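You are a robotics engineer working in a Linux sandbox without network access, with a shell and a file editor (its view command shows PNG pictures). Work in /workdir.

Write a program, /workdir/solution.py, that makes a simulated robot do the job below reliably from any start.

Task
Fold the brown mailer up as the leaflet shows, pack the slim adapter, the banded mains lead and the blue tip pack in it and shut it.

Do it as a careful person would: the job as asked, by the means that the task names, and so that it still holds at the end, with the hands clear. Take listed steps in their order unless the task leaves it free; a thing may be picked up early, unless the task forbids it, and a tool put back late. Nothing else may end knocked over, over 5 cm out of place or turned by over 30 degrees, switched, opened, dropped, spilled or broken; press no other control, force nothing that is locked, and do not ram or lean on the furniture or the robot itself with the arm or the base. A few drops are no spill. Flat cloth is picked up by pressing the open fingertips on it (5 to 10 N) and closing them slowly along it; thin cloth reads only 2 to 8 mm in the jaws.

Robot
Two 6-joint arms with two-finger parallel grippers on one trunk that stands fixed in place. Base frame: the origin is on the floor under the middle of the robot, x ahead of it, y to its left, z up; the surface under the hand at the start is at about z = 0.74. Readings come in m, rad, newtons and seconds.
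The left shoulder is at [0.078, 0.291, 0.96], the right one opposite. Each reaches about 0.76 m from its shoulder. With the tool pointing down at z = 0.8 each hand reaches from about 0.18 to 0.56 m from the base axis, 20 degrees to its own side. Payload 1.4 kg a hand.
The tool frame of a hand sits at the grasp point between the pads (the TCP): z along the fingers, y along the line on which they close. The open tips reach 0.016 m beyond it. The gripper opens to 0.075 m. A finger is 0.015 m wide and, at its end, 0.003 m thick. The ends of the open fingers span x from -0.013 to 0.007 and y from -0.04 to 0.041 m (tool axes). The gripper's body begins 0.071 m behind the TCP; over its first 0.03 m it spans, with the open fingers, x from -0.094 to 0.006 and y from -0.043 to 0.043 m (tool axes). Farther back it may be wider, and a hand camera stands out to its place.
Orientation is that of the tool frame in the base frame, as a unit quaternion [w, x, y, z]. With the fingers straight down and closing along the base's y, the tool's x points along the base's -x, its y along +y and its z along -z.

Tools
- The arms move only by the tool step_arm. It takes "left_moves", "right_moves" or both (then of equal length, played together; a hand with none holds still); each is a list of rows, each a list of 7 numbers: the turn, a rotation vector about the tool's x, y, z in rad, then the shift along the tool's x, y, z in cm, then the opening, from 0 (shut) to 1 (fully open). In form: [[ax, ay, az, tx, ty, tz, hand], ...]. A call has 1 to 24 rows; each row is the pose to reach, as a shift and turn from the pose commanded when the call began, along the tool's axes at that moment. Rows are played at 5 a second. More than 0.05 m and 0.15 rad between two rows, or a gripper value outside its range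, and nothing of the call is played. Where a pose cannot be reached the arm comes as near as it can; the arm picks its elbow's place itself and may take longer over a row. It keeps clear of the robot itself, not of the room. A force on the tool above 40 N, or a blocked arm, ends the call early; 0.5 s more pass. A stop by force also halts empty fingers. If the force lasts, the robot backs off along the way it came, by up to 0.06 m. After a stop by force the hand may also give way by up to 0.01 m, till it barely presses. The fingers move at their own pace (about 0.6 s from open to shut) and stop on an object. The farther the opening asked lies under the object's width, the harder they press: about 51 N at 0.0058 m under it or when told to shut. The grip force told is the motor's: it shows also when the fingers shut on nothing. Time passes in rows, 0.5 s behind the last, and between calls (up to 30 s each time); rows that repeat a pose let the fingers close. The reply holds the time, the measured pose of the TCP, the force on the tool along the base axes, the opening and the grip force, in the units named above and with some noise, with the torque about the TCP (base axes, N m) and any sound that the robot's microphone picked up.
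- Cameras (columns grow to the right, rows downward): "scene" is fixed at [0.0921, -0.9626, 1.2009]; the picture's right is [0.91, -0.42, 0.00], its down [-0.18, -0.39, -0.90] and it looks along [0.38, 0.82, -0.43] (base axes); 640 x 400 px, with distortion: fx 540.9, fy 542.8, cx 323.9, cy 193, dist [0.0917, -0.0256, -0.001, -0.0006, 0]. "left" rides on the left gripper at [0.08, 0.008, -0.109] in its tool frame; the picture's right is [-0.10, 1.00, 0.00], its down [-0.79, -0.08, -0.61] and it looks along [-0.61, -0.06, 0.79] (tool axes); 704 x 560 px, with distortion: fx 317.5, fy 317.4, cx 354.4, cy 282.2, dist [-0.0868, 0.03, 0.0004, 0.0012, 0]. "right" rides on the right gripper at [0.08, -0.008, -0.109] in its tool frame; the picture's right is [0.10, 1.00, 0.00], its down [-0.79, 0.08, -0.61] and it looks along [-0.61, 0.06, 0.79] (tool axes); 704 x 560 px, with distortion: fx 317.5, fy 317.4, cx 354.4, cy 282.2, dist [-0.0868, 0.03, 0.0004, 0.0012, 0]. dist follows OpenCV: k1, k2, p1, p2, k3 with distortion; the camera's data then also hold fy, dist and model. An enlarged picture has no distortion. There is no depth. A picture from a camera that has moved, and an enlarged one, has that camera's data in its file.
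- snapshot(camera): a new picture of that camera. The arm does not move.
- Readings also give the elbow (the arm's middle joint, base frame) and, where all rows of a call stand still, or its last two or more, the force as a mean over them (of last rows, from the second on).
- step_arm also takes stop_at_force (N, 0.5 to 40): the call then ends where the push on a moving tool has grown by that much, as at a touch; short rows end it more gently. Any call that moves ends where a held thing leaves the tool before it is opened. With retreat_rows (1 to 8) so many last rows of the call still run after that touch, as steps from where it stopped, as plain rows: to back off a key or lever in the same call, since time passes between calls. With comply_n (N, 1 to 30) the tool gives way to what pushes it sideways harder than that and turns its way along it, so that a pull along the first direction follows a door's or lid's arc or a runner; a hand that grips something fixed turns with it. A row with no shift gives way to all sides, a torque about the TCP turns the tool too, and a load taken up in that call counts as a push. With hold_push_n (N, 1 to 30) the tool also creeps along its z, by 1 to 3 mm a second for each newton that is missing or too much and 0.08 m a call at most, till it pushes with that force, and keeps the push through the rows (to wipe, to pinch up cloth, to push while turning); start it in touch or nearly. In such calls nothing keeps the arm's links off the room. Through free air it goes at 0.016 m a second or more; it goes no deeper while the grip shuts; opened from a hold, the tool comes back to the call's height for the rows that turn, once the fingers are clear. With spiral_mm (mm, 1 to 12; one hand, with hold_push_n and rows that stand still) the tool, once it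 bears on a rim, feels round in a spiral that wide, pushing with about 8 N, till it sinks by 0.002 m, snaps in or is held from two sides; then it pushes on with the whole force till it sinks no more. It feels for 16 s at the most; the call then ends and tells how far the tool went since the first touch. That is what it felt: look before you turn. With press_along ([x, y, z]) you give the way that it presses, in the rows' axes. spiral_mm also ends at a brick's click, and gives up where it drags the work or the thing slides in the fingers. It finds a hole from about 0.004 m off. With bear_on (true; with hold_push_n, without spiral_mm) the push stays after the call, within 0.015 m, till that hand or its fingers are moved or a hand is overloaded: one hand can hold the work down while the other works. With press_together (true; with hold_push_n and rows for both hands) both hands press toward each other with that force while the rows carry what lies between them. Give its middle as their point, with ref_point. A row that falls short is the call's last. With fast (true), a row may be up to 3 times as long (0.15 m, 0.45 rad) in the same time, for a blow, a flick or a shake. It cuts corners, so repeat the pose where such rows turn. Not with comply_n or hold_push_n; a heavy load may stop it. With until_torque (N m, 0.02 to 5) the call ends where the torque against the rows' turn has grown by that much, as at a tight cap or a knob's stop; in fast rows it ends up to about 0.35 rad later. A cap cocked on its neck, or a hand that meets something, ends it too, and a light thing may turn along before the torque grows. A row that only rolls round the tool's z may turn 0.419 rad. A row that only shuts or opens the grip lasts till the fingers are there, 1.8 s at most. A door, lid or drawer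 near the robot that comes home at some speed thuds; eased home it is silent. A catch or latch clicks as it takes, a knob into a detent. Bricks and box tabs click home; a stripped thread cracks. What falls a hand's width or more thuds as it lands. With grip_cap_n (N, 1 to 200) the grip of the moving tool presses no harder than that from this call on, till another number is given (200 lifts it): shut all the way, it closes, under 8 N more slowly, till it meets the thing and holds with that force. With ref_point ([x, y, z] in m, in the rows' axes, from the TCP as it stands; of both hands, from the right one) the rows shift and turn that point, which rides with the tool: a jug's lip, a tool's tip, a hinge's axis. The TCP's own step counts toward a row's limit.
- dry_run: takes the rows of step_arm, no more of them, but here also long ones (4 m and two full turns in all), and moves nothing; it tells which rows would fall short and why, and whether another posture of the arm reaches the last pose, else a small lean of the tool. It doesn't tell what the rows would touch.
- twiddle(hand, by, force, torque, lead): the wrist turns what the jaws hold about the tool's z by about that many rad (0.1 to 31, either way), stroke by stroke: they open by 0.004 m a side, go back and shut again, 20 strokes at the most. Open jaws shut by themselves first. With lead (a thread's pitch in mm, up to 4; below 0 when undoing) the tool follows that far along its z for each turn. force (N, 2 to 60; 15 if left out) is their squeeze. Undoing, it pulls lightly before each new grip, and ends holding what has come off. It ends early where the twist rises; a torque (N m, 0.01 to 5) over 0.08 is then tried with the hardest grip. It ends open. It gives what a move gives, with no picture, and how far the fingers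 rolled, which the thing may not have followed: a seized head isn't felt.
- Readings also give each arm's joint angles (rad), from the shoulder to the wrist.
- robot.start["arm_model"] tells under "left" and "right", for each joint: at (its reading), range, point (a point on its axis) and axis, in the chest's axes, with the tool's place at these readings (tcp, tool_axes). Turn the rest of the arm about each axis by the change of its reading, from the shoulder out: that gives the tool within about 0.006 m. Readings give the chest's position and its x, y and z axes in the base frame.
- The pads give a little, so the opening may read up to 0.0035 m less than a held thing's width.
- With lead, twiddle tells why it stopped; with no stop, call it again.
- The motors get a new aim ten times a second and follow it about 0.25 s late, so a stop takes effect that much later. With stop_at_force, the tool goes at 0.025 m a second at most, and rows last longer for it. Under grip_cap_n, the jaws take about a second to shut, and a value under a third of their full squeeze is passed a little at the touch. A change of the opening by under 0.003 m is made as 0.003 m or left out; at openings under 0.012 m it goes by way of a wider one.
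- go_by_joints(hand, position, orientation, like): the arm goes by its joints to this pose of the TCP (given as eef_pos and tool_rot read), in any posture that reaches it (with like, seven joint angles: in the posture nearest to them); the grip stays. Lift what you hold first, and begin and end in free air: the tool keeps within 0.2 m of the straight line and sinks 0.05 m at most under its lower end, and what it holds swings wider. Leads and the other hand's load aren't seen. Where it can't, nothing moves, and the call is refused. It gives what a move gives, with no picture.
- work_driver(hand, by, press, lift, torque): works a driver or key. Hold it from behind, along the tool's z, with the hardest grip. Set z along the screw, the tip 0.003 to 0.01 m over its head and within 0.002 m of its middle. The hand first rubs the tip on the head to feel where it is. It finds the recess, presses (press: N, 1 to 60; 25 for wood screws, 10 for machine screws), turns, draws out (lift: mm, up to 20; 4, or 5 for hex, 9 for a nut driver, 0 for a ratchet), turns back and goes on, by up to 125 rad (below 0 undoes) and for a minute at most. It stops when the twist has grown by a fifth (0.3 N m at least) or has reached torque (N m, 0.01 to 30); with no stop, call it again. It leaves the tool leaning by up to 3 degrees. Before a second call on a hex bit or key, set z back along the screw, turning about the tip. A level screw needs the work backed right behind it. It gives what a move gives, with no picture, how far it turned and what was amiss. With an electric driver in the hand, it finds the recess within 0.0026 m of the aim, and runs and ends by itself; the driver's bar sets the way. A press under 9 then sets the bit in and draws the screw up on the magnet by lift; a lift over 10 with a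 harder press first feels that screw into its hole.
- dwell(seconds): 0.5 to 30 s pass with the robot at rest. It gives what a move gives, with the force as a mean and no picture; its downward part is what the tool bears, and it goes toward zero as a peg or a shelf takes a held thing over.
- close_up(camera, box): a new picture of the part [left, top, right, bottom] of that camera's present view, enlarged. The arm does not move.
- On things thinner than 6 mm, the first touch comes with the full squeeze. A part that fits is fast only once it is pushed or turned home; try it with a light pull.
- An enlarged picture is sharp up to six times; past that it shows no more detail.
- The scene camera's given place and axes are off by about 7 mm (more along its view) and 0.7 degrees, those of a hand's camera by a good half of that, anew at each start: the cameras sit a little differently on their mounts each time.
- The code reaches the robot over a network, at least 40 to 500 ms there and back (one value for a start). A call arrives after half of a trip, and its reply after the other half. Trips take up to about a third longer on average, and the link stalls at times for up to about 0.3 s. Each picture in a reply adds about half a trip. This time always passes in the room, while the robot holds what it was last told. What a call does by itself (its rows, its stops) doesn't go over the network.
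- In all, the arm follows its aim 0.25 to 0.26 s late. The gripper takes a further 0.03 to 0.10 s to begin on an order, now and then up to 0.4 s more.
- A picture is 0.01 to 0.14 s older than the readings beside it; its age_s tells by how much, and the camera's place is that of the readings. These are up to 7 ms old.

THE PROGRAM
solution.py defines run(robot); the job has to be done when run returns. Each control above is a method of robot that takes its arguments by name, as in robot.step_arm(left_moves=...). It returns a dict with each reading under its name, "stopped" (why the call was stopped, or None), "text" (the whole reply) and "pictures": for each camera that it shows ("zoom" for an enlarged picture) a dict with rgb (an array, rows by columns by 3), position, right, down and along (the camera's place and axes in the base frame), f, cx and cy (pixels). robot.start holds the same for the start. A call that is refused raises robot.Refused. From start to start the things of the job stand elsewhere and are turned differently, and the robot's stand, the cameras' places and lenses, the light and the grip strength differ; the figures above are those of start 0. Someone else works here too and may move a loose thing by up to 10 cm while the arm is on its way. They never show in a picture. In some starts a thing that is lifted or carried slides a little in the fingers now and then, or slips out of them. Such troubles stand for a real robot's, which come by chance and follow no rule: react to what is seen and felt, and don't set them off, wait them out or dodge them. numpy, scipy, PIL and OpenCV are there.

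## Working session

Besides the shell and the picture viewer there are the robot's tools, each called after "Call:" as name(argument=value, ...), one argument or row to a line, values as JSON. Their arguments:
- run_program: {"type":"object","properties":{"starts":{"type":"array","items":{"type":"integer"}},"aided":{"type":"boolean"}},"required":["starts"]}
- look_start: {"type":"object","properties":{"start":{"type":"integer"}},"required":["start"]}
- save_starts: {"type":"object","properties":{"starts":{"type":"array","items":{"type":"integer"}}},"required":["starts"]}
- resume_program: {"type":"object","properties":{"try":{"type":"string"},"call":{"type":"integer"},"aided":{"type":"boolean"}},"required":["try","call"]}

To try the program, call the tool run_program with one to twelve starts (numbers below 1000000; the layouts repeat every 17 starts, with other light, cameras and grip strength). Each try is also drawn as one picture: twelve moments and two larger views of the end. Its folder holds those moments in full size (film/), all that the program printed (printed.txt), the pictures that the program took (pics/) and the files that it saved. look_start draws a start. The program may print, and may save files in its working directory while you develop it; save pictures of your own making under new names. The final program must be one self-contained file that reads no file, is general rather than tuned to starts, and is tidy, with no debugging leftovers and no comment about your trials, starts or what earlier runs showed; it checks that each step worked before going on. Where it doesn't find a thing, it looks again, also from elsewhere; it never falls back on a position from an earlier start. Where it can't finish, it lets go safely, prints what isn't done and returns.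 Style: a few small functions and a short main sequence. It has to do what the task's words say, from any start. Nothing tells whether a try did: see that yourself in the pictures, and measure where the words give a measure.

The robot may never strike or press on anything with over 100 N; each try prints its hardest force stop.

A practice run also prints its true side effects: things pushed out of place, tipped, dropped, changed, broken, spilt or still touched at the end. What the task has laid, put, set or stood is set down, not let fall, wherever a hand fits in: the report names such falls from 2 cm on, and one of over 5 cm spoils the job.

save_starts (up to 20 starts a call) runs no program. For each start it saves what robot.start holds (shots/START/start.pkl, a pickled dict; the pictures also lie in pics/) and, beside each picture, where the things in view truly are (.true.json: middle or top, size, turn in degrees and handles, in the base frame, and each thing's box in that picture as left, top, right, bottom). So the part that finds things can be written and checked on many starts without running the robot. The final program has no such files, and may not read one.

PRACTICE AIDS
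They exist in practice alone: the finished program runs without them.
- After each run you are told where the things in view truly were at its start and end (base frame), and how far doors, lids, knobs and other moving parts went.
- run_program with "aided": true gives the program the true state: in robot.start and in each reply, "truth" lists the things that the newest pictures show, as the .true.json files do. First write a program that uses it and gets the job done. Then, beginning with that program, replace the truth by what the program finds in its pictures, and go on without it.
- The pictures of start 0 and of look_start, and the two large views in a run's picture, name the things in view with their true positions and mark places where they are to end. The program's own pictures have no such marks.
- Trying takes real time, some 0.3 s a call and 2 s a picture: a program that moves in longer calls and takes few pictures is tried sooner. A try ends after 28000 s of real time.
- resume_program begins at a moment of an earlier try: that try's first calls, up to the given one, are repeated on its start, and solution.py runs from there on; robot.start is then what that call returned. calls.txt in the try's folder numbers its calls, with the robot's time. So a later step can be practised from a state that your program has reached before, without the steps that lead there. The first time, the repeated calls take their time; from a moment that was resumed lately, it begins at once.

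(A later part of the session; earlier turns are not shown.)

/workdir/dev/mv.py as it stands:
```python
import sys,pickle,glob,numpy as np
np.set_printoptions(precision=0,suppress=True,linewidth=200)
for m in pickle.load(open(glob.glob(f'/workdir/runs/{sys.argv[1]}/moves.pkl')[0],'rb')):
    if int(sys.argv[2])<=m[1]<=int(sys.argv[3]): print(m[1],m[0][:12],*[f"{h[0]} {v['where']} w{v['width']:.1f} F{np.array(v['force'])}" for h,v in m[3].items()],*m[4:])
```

```bash
cd /workdir/dev; sed -n 125,200p exp.py | cut -c1-360; grep -l "F[0-9 ]* *" ../runs/0[4-6]*/printed.txt >/dev/null; grep -h "pinch(A\|Fwall\|raiseF" ../runs/0[4-6]*/solution.py | grep -v "^def" | sort | uniq -c | sort -rn | head -8 | cut -c1-260
```

```text
            if a0<last+.6*dth: ft+=1
        if a0>upto-4: break
        last=a0; a=np.radians(min(a0+dth,upto)); fr=fr0 if a0<slide else 0
        if a0>=slide: r=max(rend,r-4)
        f=fH(h,*(-d*(ft*np.sin(a)+fr*np.cos(a))),ft*np.cos(a)-fr*np.sin(a)); F={h:f}
        if g: F[g]=hold-.7*f*[1,1,0]
        A.move({h:at(h,*(hinge+d*r*np.cos(a)),1.5+r*np.sin(a),R,fy)},force=F,step=.012,hold=1)
    return hold
def fear(A,h,g):
    o=aim(0,28,10); P=lambda x,y,z,gg:at(h,x,y,z,o,-37.5*gg)
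    A.move({h:P(140,-112,95,0),g:at(g,40,-45,100,aim(-90,12,3))},grip={h:0,g:0},hold=0,**FAST)
    A.move({h:P(140,-112,24,0),g:at(g,40,-50,20,aim(-90,12,3))},hold=0,**FAST); press(A,g,40,-55.5,aim(-90,12,3),18); rp(A,'ear',h,g)
    for x,y,gg in [(140,-85,0),(142,-62,.4),(132,-38,.8),(106,-24,1),(85,-26,1),(68,-36,1)]:
        A.move({h:P(x,y,24,gg)},grip={h:gg},step=.012); rp(A,f'ear{x,y}',(h,-37.5*gg))
        if where(A,h,-37.5*gg)[0]>x+25: look(A,'jam'); raise RuntimeError('jam')
    look(A,'ear')
    o=aim(0,28,0)
    A.move({h:P(62,-48,26,.5)},grip={h:.5},hold=2); rp(A,'ear',h)
    A.move({h:P(62,-63,26,0)},grip={h:0},grip_cap_n=15,hold=3); rp(A,'pinch',h); print(A.r[h+'_gripper_width'])
    A.move({},grip={h:.6},hold=2); o=aim(0,28,10); A.move({h:[P(72,-34,24,1),P(88,-26,24,1),P(118,-26,24,1)]},grip={h:1},hold=0); rp(A,'let',h); A.move({h:P(135,-26,100,1)},hold=0,**FAST); unpress(A,g,100); rp(A,'off',h); look(A,'ear')

def bear(A,h,g):
    o=aim(-90,40,15); P=lambda x,z:at(h,x,92,z,o)
    A.move({h:P(168,60),g:at(g,30,98,60,aim(-90,20,10))},grip={h:0,g:0},grip_cap_n=200,hold=0,**FAST)
    press(A,g,30,98,aim(-90,20,10),16)
    A.move({h:P(172,15)},hold=0); A.move({h:P(170,-6)},step=.007); rp(A,'down',h,g); z=where(A,h)[2]+2.5
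    A.move({h:[P(170,z),P(165,z),P(152,z)]},force={h:fH(h,-1,0,0)},step=.008); rp(A,'in',h)
    hold=sweep(A,h,(100,92),(1,0),o,0,150,2,g,rend=42,name='ear',dth=22,fr0=1,slide=30)
    A.move({h:P(58,13)},force={h:[0,0,-3],g:hold},step=.01); rp(A,'over',h)
    A.move({h:[P(70,35),P(100,45),P(115,45),P(125,85)]},force={h:Z3}); unpress(A,g,60); rp(A,'off',h)

def earpt(th,y=106,z=46):
    t=np.radians(th); return 64+(y-64)*np.cos(t)-z*np.sin(t),1.5+(y-64)*np.sin(t)+z*np.cos(t)


def raiseB(A,h,g):
    P=lambda h,th,b,y=102,z=38:at(h,99,*earpt(th,y,z),aim(-90,0,b))
    W=lambda n:np.r_[0,0,-n,fB(.28,0,0)]
    A.move({g:P(g,0,14,102,85),h:at(h,120,10,110,aim(-90,10,5))},grip={h:.55,g:.55},hold=0,**FAST)
    A.move({g:P(g,0,8)},step=.012); rp(A,'ear',g)
    A.move({},grip={g:0},grip_cap_n=200,hold=4); print(A.r[g+'_gripper_width'],A.r[g+'_gripper_force'])
    A.move({},force={g:[0,0,-5]},hold=0,least=2)
    A.move({g:[P(g,th,th+8) for th in (15,30,45)]},force={g:W(6)},turn=.07); rp(A,f'B45',g)
    A.move({h:P(h,45,0,110,78)},hold=0,**FAST); A.move({h:P(h,45,-1)},step=.012); rp(A,'ear',h)
    A.move({},grip={h:0},hold=4); print(A.r[h+'_gripper_width'],A.r[h+'_gripper_force'])
    A.move({},force={g:Z3,h:W(6)},least=2,hold=0); A.move({},grip={g:.5},hold=2); rp(A,'over',h,g)
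    A.move({g:[P(g,45,50,102,80),at(g,150,-10,120,aim(-90,20,25))]},hold=0,**FAST); rp(A,'free',h)
    for ths in ((60,75),(90,)):
        A.move({h:[P(h,th,th-46) for th in ths]},force={h:W(8)},turn=.07); rp(A,f'B{ths}',h)
    A.move({},force={h:np.r_[0,0,-14,fB(.1,0,0)]},least=3); rp(A,'hold',h); look(A,'B')

def roll(A,h,g,y=-12,b=24,W=20):
    P=lambda x,z,lam,fy=0,b=b:at(h,x,y,z,aim(-90,lam,b),fy)
    def say(t): rp(A,t,h); print('  ',A.r[h+'_gripper_width'],A.r[h+'_gripper_force'],[ang(A,h+' '+n) for n in('outer wall','wall top','inner wall')])
    A.move({h:[P(200,110,30),P(258,50,55,b=10)]},grip={h:0},force={g:np.r_[0,0,-W,A.force[g][3:]]},hold=0,**FAST); hold=A.force[g].copy()
    F=lambda x,z:{h:fH(h,x,0,z),g:hold-six(fH(h,1.1*x,0,0))}
    A.move({h:[P(256,15,55,b=10),P(250,7,55,b=10)]},step=.012); rp(A,'down',h,g)
    A.move({h:P(228,8,55,b=10)},force=F(-.5,.7),step=.008); rp(A,'in',h)
    for a,r,bb in ((20,122,12),(42,116,16),(62,112,20),(78,112,24)):
        a=np.radians(a); A.move({h:P(103+r*np.cos(a),r*np.sin(a),55,b=bb)},force=F(-1.6*np.sin(a),1.6*np.cos(a)),step=.012); rp(A,'flap',h)
    A.move({h:P(122,114,60,37.5)},grip={h:1},ramp=True,step=.008); rp(A,'open',(h,37.5))
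    for x,f in ((140,-2),(122,-3),(107,-3.5)):
        A.move({h:P(x,50,60,-37.5)},force=F(f,0),step=.012); rp(A,f'fork{x}',(h,-37.5),(h,37.5))
    for lam,w,z,f in ((55,50,56,(-3,-2)),(48,30,60,(-3,-5)),(38,19,61,(-3,-8)),(22,17,55,(-2,-10)),(10,17,44,(-1,-10)),(2,19,26,(-1,-6))):
        A.move({h:P(105,z,lam,-w/2)},grip={h:w/75},ramp=True,force=F(*f),turn=.08,least=3,step=.008,grip_cap_n=200); say(f'lam{lam}')
    A.move({h:P(100,20,0)},grip={h:0},least=2,force=F(0,-3),grip_cap_n=200,hold=4); say('shut')
    A.move({},force={h:[0,0,-8]},grip={h:0},grip_cap_n=20,least=2,hold=0)
    for lam in (-8,-15):
        A.move({h:P(100+25*np.sin(np.radians(-lam)),19,lam)},hold=2); say(f'lam{lam}')
    A.move({h:P(100,22,0)},force={h:Z3},least=2,hold=0); A.move({},grip={h:.5},hold=2); say('open'); look(A,'rolled')

ITEMS={'slim adapter':(104,48,26),'banded mains lead':(100,32,18),'blue tip pack':(55,40,18)}
def itempose(A,n,fallback=None):
    for t in A.r['truth']:
        if t['name']==n: return t['centre'],t['yaw'],t.get('tilt')
    return fallback
      1     pinch(A,R_,60,-132,(0,1),aim(0,8,0),33,'front wall',W=20,N=8.5,fwd=3); look(A,'pinched'); sync(A)
      1     pinch(A,R_,45,-132,(0,1),aim(0,12,0),33,'front wall'); look(A,'pinched'); sync(A)
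      1         pinch(A,h,244.3,0,(-1,0),aim(-90,0,12),42,h+' inner wall')
      1         pinch(A,h,244.3,0,(-1,0),aim(-90,0,10),40,h+' inner wall')
      1         pinch(A,h,160,90,(-1,0),aim(-90,0,28),36,h+' back ear')
      1         pinch(A,h,160,90,(-1,0),aim(-90,0,22),34,h+' back ear')
```

```bash
cd /workdir; cat runs/077_start10/printed.txt | cut -c1-120 | head -12; python3 dev/mv.py 080_start10 104 108;  python3 dev/mv.py 080_start10 117 119; python3 dev/mv.py 080_start10 137 139; python3 dev/mv.py 080_start10 147 149; python3 dev/mv.py 080_start9 72 74;python3 dev/mv.py 080_start9 92 94; sed -n 100,108p runs/080_start10/calls.txt
```

```text
0 2.0 [ 5  1  0 -1  4 -1] [-4  5 -8  2  0  6] [-0.4 -1.  -0.3] [ 2.  -0.2  0.7]
anchor 3.5 [ 5  1 -1  0  4  2] [-5  3  2 -4 -1  5] [-0.2 -1.1 -0.3] [ 1.2 -0.9 -1.3]
1 5.8 [-6 -3 10 -7 -2 -2] [-3 -5 11 -9  0  8] [-1.   1.4 -1.8] [-0.8 -0.3 -1.3]
2 8.0 [-1  1 -5  6  8  3] [-1  5 -2  2  0 -4] [-0.4  1.6  0.8] [-0.1 -0.7 -1.2]
3 11.2 [ -6   2  -5   5  -8 -11] [ 0  5 -6  2 -3  2] [0.8 0.6 0.8] [0.8 0.6 0. ]
4 14.0 [ 0 -6 11 -6  6  3] [-3  1 -3  4 -1 -6] [-1.2  1.4 -1.1] [ 0.3 -1.   0.3]
5 15.7 [-2 -1  5 -3  1 -6] [ 6  2  5 -3  3  2] [-0.5  1.3 -0.7] [-1.7  1.  -1.8]
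6 19.5 [ 0 -3 -2  6 -4  1] [ 6  5  2 -8  1  7] [-0.6 -0.5  1. ] [-0.7  1.8 -1.5]
7 21.4 [-1  2 -8  8  0 -2] [ -5   3   4 -13   4   6] [1.  0.3 1.4] [ 2.  -1.9 -2.1]
8 25.0 [-1  8 -4  1  1 -4] [-5  4 -1 -4 -2 -6] [ 0.5  0.7 -1.8] [ 1.2 -1.6 -0.6]
9 27.5 [ 2 -2 -3  3 -3  2] [ 2 -2 -1  1 -3 -6] [-0.1 -1.5  1.2] [-0.3  1.1  0.9]
104 1.square_bla l [174. -52. 201.] w75.0 F[-1. -0. -3.] r [187. -31. 197.] w75.0 F[3. 3. 2.]
107 3.prise_flap r [218.   9.   8.] w75.0 F[0. 0. 2.]
108 3.prise_flap r [218.   9.   4.] w74.8 F[-1. -2.  9.]
117 4.prise_back r [135.  96.   7.] w75.0 F[ 1. -0.  2.]
118 4.prise_back r [130. 102.   6.] w75.0 F[-2.  1.  8.]
119 4.prise_back r [132. 100.   3.] w75.0 F[-1.  0. 21.]
137 6.prise_back l [124.  88.  10.] w74.7 F[1. 2. 2.]
138 6.prise_back l [123.  91.   7.] w74.5 F[-2. -0.  8.]
139 6.prise_back l [126.  90.   6.] w74.5 F[-4.  0. 23.]
147 7.prise_fron r [ 65. -92.   8.] w75.0 F[-1. -0.  5.]
148 7.prise_fron r [ 65. -91.   7.] w75.0 F[-0. -1. 13.]
149 7.prise_fron r [ 67. -91.   4.] w74.8 F[-2. -4. 30.]
72 3.prise_flap r [215.  -7.  12.] w75.0 F[ 1. -0.  3.]
73 3.prise_flap r [213.  -2.   5.] w75.0 F[-2.  2.  8.]
74 3.prise_flap r [214.  -2.   4.] w74.6 F[-1.  3. 22.]
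92 5.prise_flap l [211.  -7.  13.] w75.0 F[ 0. -0.  1.]
93 5.prise_flap l [209.  -1.   6.] w75.0 F[ 0. -1.  8.]
94 5.prise_flap l [211.  -1.   4.] w74.5 F[-1. -4. 21.]
100 151.5 s snapshot
101 153.3 s step_arm
102 153.4 s snapshot
103 153.5 s snapshot
104 157.7 s step_arm
105 157.8 s snapshot
106 157.9 s snapshot
107 160.1 s step_arm
108 161.5 s step_arm
```

```bash
cd /workdir; ls -la . src dev; wc -l src/*; cat src/a_base.py src/b_arm.py
```

```text
.:
total 100
drwxr-xr-x  8 agent agent  4096 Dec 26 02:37 .
drwxr-xr-x 22 root  root   4096 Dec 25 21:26 ..
drwxr-xr-x  2 agent agent  4096 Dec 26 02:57 dev
drwxr-xr-x  2 agent agent  4096 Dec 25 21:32 pics
drwxr-xr-x 93 agent agent  4096 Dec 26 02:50 runs
drwxr-xr-x 19 agent agent  4096 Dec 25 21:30 shots
-rw-r--r--  1 agent agent 69133 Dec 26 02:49 solution.py
drwxr-xr-x  2 agent agent  4096 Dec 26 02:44 src
drwxr-xr-x  3 agent agent  4096 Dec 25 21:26 start0

dev:
total 6164
drwxr-xr-x 2 agent agent    4096 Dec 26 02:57 .
drwxr-xr-x 8 agent agent    4096 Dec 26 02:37 ..
-rw-r--r-- 1 agent agent     457 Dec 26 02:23 a.txt
-rw-r--r-- 1 agent agent    2132 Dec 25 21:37 arm1.py
-rw-r--r-- 1 agent agent    6650 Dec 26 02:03 arm2.py
-rw-r--r-- 1 agent agent     422 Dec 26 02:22 b.txt
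-rw-r--r-- 1 agent agent     539 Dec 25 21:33 base0.py
-rw-r--r-- 1 agent agent    2205 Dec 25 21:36 base1.py
-rw-r--r-- 1 agent agent  132151 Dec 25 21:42 cal0.pkl
-rw-r--r-- 1 agent agent    1131 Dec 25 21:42 cal0.py
-rw-r--r-- 1 agent agent    1434 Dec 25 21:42 cal1.py
-rw-r--r-- 1 agent agent     852 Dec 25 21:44 cal2.py
-rw-r--r-- 1 agent agent     403 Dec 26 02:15 cal_0.py
-rw-r--r-- 1 agent agent    1314 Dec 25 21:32 cam.py
-rw-r--r-- 1 agent agent   17921 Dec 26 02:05 exp.py
-rw-r--r-- 1 agent agent    1267 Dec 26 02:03 fake.py
-rw-r--r-- 1 agent agent    4917 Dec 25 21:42 fit0.py
-rw-r--r-- 1 agent agent    1169 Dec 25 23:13 fr.py
-rw-r--r-- 1 agent agent    8069 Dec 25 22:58 geo.py
-rw-r--r-- 1 agent agent    2922 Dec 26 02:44 h_truth.py
-rw-r--r-- 1 agent agent    3227 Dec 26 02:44 harness.py
-rw-r--r-- 1 agent agent     590 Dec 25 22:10 kfit.py
-rw-r--r-- 1 agent agent     834 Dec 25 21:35 kin0.py
-rw-r--r-- 1 agent agent    1039 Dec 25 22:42 lay.py
-rw-r--r-- 1 agent agent 5928128 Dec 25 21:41 mean.npy
-rw-r--r-- 1 agent agent     670 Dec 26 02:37 mk.py
-rwxr-xr-x 1 agent agent     323 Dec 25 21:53 mk.sh
-rw-r--r-- 1 agent agent     702 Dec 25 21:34 mont.py
-rw-r--r-- 1 agent agent     355 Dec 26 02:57 mv.py
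-rw-r--r-- 1 agent agent    1701 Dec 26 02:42 off.py
-rw-r--r-- 1 agent agent     767 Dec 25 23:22 pnp.py
-rw-r--r-- 1 agent agent     885 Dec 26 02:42 show.py
-rw-r--r-- 1 agent agent     550 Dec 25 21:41 showmean.py
-rw-r--r-- 1 agent agent     691 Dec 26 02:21 sw2.py
-rw-r--r-- 1 agent agent    3191 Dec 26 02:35 sweep.py
-rw-r--r-- 1 agent agent    1347 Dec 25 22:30 t1.py
-rw-r--r-- 1 agent agent     653 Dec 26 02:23 t10.py
-rw-r--r-- 1 agent agent     605 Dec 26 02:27 t11.py
-rw-r--r-- 1 agent agent    1161 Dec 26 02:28 t12.py
-rw-r--r-- 1 agent agent    1879 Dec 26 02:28 t13.py
-rw-r--r-- 1 agent agent     792 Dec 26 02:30 t14.py
-rw-r--r-- 1 agent agent    1127 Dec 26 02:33 t15.py
-rw-r--r-- 1 agent agent    1019 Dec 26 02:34 t16.py
-rw-r--r-- 1 agent agent    1964 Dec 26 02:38 t17.py
-rw-r--r-- 1 agent agent     950 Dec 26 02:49 t18.py
-rw-r--r-- 1 agent agent     374 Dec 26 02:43 t19.py
-rw-r--r-- 1 agent agent    1523 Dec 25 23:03 t2.py
-rw-r--r-- 1 agent agent     663 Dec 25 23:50 t3.py
-rw-r--r-- 1 agent agent     974 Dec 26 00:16 t4.py
-rw-r--r-- 1 agent agent     694 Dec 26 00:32 t5.py
-rw-r--r-- 1 agent agent    1044 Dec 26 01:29 t6.py
-rw-r--r-- 1 agent agent     997 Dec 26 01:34 t7.py
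-rw-r--r-- 1 agent agent     740 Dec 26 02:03 t8.py
-rw-r--r-- 1 agent agent     919 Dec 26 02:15 t9.py
-rw-r--r-- 1 agent agent    1176 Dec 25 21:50 tops.py

src:
total 88
drwxr-xr-x 2 agent agent  4096 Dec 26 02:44 .
drwxr-xr-x 8 agent agent  4096 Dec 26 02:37 ..
-rw-r--r-- 1 agent agent  2311 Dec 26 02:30 a_base.py
-rw-r--r-- 1 agent agent 11976 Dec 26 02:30 b_arm.py
-rw-r--r-- 1 agent agent  2572 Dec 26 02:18 c_card.py
-rw-r--r-- 1 agent agent 11910 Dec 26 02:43 d_vision.py
-rw-r--r-- 1 agent agent  5526 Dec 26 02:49 e_things.py
-rw-r--r-- 1 agent agent  5535 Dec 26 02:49 f_setup.py
-rw-r--r-- 1 agent agent  6563 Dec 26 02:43 g_pack.py
-rw-r--r-- 1 agent agent 10518 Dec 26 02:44 h_fold.py
-rw-r--r-- 1 agent agent  5064 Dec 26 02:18 i_lid.py
-rw-r--r-- 1 agent agent   959 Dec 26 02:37 z_cell.py
   80 src/a_base.py
  237 src/b_arm.py
   53 src/c_card.py
  244 src/d_vision.py
  118 src/e_things.py
  121 src/f_setup.py
  148 src/g_pack.py
  235 src/h_fold.py
   99 src/i_lid.py
   24 src/z_cell.py
 1359 total
"""Fold a roll-end mailer from its flat blank, pack three things in it and shut it.

Lengths are in mm and forces in N; angles are in degrees, but joint angles in rad.
The mailer's frame lies on the table under the middle of its floor: x to the right, y toward
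the lid, z up. Every step is written for the right hand; the left one plays its mirror image.
"""
from collections import namedtuple

import cv2
import numpy as np
from numpy.linalg import inv, norm
from scipy import ndimage
from scipy.optimize import least_squares
from scipy.spatial.transform import Rotation

TABLE = 740.
X, Y, Z = np.eye(3)


class Trouble(Exception):
    """A step did not work out."""


# ---------------------------------------------------------------- frames

def spin(vector):
    """The rotation matrix of a rotation vector in rad."""
    return cv2.Rodrigues(np.asarray(vector, float))[0]


def turn(axis, degrees):
    return spin(np.radians(degrees) * np.asarray(axis, float))


def unspin(rotation):
    return Rotation.from_matrix(rotation).as_rotvec()


def frame(place=(0, 0, 0), rotation=np.eye(3)):
    pose = np.eye(4)
    pose[:3, :3], pose[:3, 3] = rotation, place
    return pose


def nudge(six):
    """The frame of a shift and a rotation vector."""
    return frame(six[:3], spin(six[3:6]))


def on_table(x, y, yaw):
    return frame((x, y, TABLE), turn(Z, yaw))


def heading(pose):
    return np.degrees(np.arctan2(pose[1, 0], pose[0, 0]))


def carry(pose, points):
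    return np.asarray(points, float) @ pose[:3, :3].T + pose[:3, 3]


def between(a, b, share):
    rotation = a[:3, :3] @ spin(share * unspin(a[:3, :3].T @ b[:3, :3]))
    return frame(a[:3, 3] + share * (b[:3, 3] - a[:3, 3]), rotation)


def strides(a, b, shift, degrees):
    """How many steps of at most this size lead from one pose to the other."""
    step = inv(a) @ b
    return int(np.ceil(max(norm(step[:3, 3]) / shift, np.degrees(norm(unspin(step[:3, :3]))) / degrees)))


def polar(degrees, radius=1.):
    return radius * np.array([np.cos(np.radians(degrees)), np.sin(np.radians(degrees))])


def aim(camera, inward=0, back=0):
    """A tool that points down with its camera at this azimuth, then leans in and away from the robot."""
    return spin(np.radians([back, inward, 0])) @ turn(Z, camera) @ np.diag([1., -1, -1])


# ---------------------------------------------------------------- arms

LOW = np.array([-2.58, -1.535, .035, -1.535, .035, -2.059])
HIGH = np.array([3.01, 2.059, 3.054, 1.535, 3.106, 2.059])
STIFFNESS = np.array([80, 80, 80, 10, 10, 10]) * 1000.       # N mm per rad
FRICTION = np.array([.0073, .0078, .008, .02, .02, .015])    # rad by which an unloaded joint trails
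LOAD_FRICTION = np.array([0, 2.3, 2.3, 6, 0, 0]) * 1e-6      # rad more per N mm
SAG = np.array([0, -.0025, -.0045, 0, 0, 0])
BACKLASH = np.array([.0022, 0, 0, 0, .0023, 0])              # rad by which a link trails its motor
FLEX = .11 / STIFFNESS                                       # rad per N mm that the readings don't show
MASSES = ((1, (0, 0, 132), 1.2), (2, (130, 0, 60), 1.), (3, (40, 0, -50), .4), (6, (-30, 0, -124), .9))
TIP = frame((0, 0, 14))      # the fingertips, from the TCP; all poses below are theirs
WRIST = np.array([-44, 0, -180.3])
DOWN = np.diag([-1., 1, -1])
OPEN = 75.
FINGER = OPEN / 2
BRISK, STEADY = (35, 8), (20, 5.7)   # mm and degrees a row


def links(side, q):
    """The frames of the six joints and of the fingertips."""
    square = np.pi / 2
    steps = [((60, 300 * side, 960), -side * q[0] * Z), ((20, 0, 0), q[1] * Y), ((0, 0, 264), (q[2] - square) * Y),
             ((245, 0, 60), (q[3] - square) * Y), ((0, 0, -74), side * (q[4] - square) * X),
             ((0, 0, 0), side * q[5] * Z), (WRIST, np.pi * Y)]
    chain = [np.eye(4)]
    for place, vector in steps:
        chain.append(chain[-1] @ frame(place, spin(vector)))
    return chain[1:]


def joints_for(side, pose):
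    """The joint angles of a fingertip pose, or None if it is too far away."""
    wrist = carry(pose, WRIST) - (60, 300 * side, 960)
    swing = np.arctan2(wrist[1], wrist[0])
    wrist, tool = spin(-swing * Z) @ wrist, spin(-swing * Z) @ pose[:3, :3]
    roll, pitch = np.arcsin(np.clip(tool[1, 2], -1, 1)), np.arctan2(-tool[0, 2], -tool[2, 2])
    out, up = wrist[0] - 20 + 74 * np.sin(pitch), wrist[2] + 74 * np.cos(pitch)
    upper, fore = 264, np.hypot(245, 60)
    cosine = (out ** 2 + up ** 2 - upper ** 2 - fore ** 2) / (2 * upper * fore)
    if abs(cosine) > 1:
        return None
    bend = np.arccos(cosine)
    shoulder = np.arctan2(out, up) - np.arctan2(fore * np.sin(bend), upper + fore * cosine)
    elbow = bend + np.arctan2(60, 245)
    rest = (spin(pitch * Y) @ spin(roll * X)).T @ tool @ DOWN
    return np.array([-side * swing, shoulder, elbow, pitch + np.pi - shoulder - elbow,
                     np.pi / 2 + side * roll, side * np.arctan2(rest[1, 0], rest[0, 0])])


def jacobian(side, q):
    chain = links(side, q)
    axes = (-side * Z, Y, Y, Y, side * X, side * Z)
    axes = [link[:3, :3] @ axis for link, axis in zip(chain, axes)]
    return np.array([[*np.cross(axis, chain[6][:3, 3] - link[:3, 3]), *axis] for axis, link in zip(axes, chain)]).T


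def gravity_load(side, q):
    chain, load = links(side, q), np.zeros(6)
    for link, middle, mass in MASSES:
        for j in range(1, min(link, 3) + 1):
            load[j] += np.cross(carry(chain[link], middle) - chain[j][:3, 3], 9.81 * mass * Z) @ chain[j][:3, 1]
    return load


Leg = namedtuple('Leg', 'hand poses grip push relax')
Order = namedtuple('Order', 'told goal travel push')


class Hand:
    """One arm: where it truly is, where it is meant to be, and what it is told so that it gets there."""

    def __init__(self, cell, name):
        self.cell, self.name = cell, name
        self.side = 1 if name == 'left' else -1
        self.errors = np.zeros(18)       # of the shoulder's place, the joints' zeros and the camera's mount
        shot = cell.reply['pictures'][name]
        axes = Rotation.from_matrix(np.array([shot['right'], shot['down'], shot['along']]).T).as_matrix()
        self.given_mount = inv(self.reading()) @ frame(1000 * np.array(shot['position']), axes)
        self.opening = OPEN
        self.order, self.adrift = None, True
        self.take_stock()

    @property
    def other(self):
        return self.cell.right if self is self.cell.left else self.cell.left

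    @property
    def width(self):
        return 1000 * self.cell.reply[self.name + '_gripper_width']

    def reading(self):
        w, x, y, z = self.cell.reply[self.name + '_tool_rot']
        place = 1000 * np.array(self.cell.reply[self.name + '_eef_pos'])
        return frame(place, Rotation.from_quat([x, y, z, w]).as_matrix()) @ TIP

    def joints(self):
        """The links' angles, but for the errors of their zeros."""
        q = joints_for(self.side, self.reading())
        return q - FLEX * gravity_load(self.side, q) - BACKLASH * self.order.travel

    def take_stock(self):
        """Go on from where the arm stands; what it was last told is then known only roughly."""
        self.order, self.adrift = Order(self.reading(), None, np.zeros(6), np.zeros(6)), True
        self.order = self.order._replace(goal=self.joints())

    def anchor(self):
        """In free air: give the present order as an absolute pose, so that relative rows start from a known one."""
        if self.adrift:
            tcp = self.order.told @ inv(TIP)
            self.cell.call('go_by_joints', hand=self.name, position=(tcp[:3, 3] / 1000).tolist(),
                           orientation=np.roll(Rotation.from_matrix(tcp[:3, :3]).as_quat(), 1).tolist(),
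                           like=self.cell.reply[self.name + '_joint angles'])
            self.adrift = False

    def stand(self, errors):
        shoulder = frame((60, 300 * self.side, 960))
        return shoulder @ nudge(errors) @ inv(shoulder)

    def pose(self, q=None, errors=None):
        """The true fingertip pose at these joint angles."""
        q, errors = self.joints() if q is None else q, self.errors if errors is None else errors
        return self.stand(errors) @ links(self.side, q + errors[6:12])[6]

    def mount(self, errors=None):
        """The camera's true pose in the fingertips' frame."""
        return self.given_mount @ nudge((self.errors if errors is None else errors)[12:])

    def goal(self):
        return self.pose(self.order.goal)

    def slack(self, pose):
        """How far the joints stay from their limits at this pose."""
        q = joints_for(self.side, inv(self.stand(self.errors)) @ pose)
        if q is None:
            return -np.inf
        q = q - self.errors[6:12]
        return min((q - LOW).min(), (HIGH - q).min(), q[2] - .3)

    def solve(self, pose):
        """The joint angles for a true pose; at a joint's limit the tool's lean gives way."""
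        pose, zero = inv(self.stand(self.errors)) @ pose, self.errors[6:12]
        q = joints_for(self.side, pose)
        if q is None:
            raise Trouble(f'a place is out of the {self.name} hand\'s reach')
        low, high, weight = LOW + zero + .06, HIGH + zero - .06, np.array([1, 1, 1, 30, 30, 30])
        for _ in range(6 if (q < low).any() or (q > high).any() else 0):
            q = np.clip(q, low, high)
            free, now = (q > low) & (q < high), links(self.side, q)[6]
            miss = np.r_[(pose - now)[:3, 3], unspin(pose[:3, :3] @ now[:3, :3].T)]
            rates = jacobian(self.side, q)[:, free]
            q[free] += np.linalg.lstsq(rates * weight[:, None], weight * miss, rcond=None)[0]
        return q - zero

    def lead(self, q, travel, push):
        """The order that makes the soft joints come to rest at q, pushing with this force and torque."""
        flip, axes = np.array([-self.side, 1, 1]), self.cell.mailer.pose[:3, :3]
        torque = jacobian(self.side, q).T @ np.r_[axes @ (flip * push[:3]), axes @ (-self.side * flip * push[3:])]
        weight = gravity_load(self.side, q)
        trail = FRICTION + BACKLASH + LOAD_FRICTION * np.abs(weight + torque)
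        told = q + SAG + FLEX * weight + trail * travel + torque / STIFFNESS
        return Order(links(self.side, np.clip(told, LOW, HIGH))[6], q, travel, push)

    def at(self, x, y, z, tool, finger=0, within=None):
        """The pose that puts the point `finger` along the jaws at this place of the mailer's (mirrored) frame."""
        flip, swap = np.diag([-self.side, 1, 1]), np.diag([1, -self.side, 1])
        local = frame(flip @ (np.array([x, y, z]) - finger * tool[:, 1]), flip @ tool @ swap)
        return (self.cell.mailer.pose if within is None else within) @ local

    def where(self, finger=0):
        return carry(inv(self.cell.mailer.pose) @ self.pose(), (0, -self.side * finger, 0)) * (-self.side, 1, 1)

    def to(self, *poses, grip=None, push=None, relax=False):
        """This hand's part in a move: poses to pass, the jaws' opening, and the force (and torque) to end with."""
        push = self.order.push if push is None else np.r_[push, np.zeros(5)][:6]
        return Leg(self, poses or (self.goal(),), self.opening if grip is None else grip, push, relax)

    def go(self, *poses, grip=None, push=None, relax=False, **how):
        move(self.to(*poses, grip=grip, push=push, relax=relax), **how)


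def stations(legs, pace, least):
    """The hands' poses row by row, in step with each other."""
    rows, last = [], [leg.hand.goal() for leg in legs]
    for i in range(max(len(leg.poses) for leg in legs)):
        ahead = [leg.poses[min(i, len(leg.poses) - 1)] for leg in legs]
        count = max(least, *(strides(a, b, *pace) for a, b in zip(last, ahead)))
        rows += [[between(a, b, (k + 1) / count) for a, b in zip(last, ahead)] for k in range(count)]
        last = ahead
    return rows


def orders(legs, rows):
    """What the hands are told row by row, with more rows where an order would jump."""
    told, last = [], [leg.hand.order for leg in legs]
    for i, poses in enumerate(rows):
        share, ahead = (i + 1) / len(rows), []
        for leg, pose, before in zip(legs, poses, last):
            hand, q = leg.hand, leg.hand.solve(pose)
            travel = np.clip(before.travel + (q - before.goal) / .003, -1, 1)
            ahead.append(hand.lead(q, hand.order.travel * (1 - share) if leg.relax else travel,
                                   hand.order.push + share * (leg.push - hand.order.push)))
        count = max(1, *(strides(a.told, b.told, 46, 8.3) for a, b in zip(last, ahead)))
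        told += [[b._replace(told=between(a.told, b.told, (k + 1) / count)) for a, b in zip(last, ahead)]
                 for k in range(count)]
        last = ahead
    return told


def row_of(hand, told, opening):
    step = TIP @ inv(hand.order.told) @ told @ inv(TIP)
    return [*unspin(step[:3, :3]).tolist(), *(step[:3, 3] / 10).tolist(), float(opening / OPEN)]


def move(*legs, pace=STEADY, hold=1, least=1, ramp=False, squeeze=None):
    """Play the legs together. `hold` rows wait at the end; with `ramp` the jaws move in step with the way."""
    cell = legs[0].hand.cell
    pace = (pace, STEADY[1]) if np.isscalar(pace) else pace
    told = orders(legs, stations(legs, pace, least))
    shares = [(i + 1) / len(told) if ramp else 1 for i in range(len(told))] + [1] * hold
    openings = [[leg.hand.opening + share * (leg.grip - leg.hand.opening) for leg in legs] for share in shares]
    told += told[-1:] * hold
    for first in range(0, len(told), 24):
        part = list(zip(told, openings))[first:first + 24]
        rows = {leg.hand.name + '_moves': [row_of(leg.hand, row[i].told, jaws[i]) for row, jaws in part]
                for i, leg in enumerate(legs)}
        reply = cell.call('step_arm', **rows, **({'grip_cap_n': squeeze} if squeeze else {}))
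        for leg, order, opening in zip(legs, *part[-1]):
            leg.hand.order, leg.hand.opening = order, opening
        if reply['stopped'] or 'out of reach' in reply['text']:
            for leg in legs:
                leg.hand.take_stock()
            if 'held thing' not in (reply['stopped'] or ''):
                raise Trouble(reply['stopped'] or 'an arm fell short')
            return move(*(leg._replace(poses=leg.poses[-1:]) for leg in legs), pace=pace, hold=hold)
```

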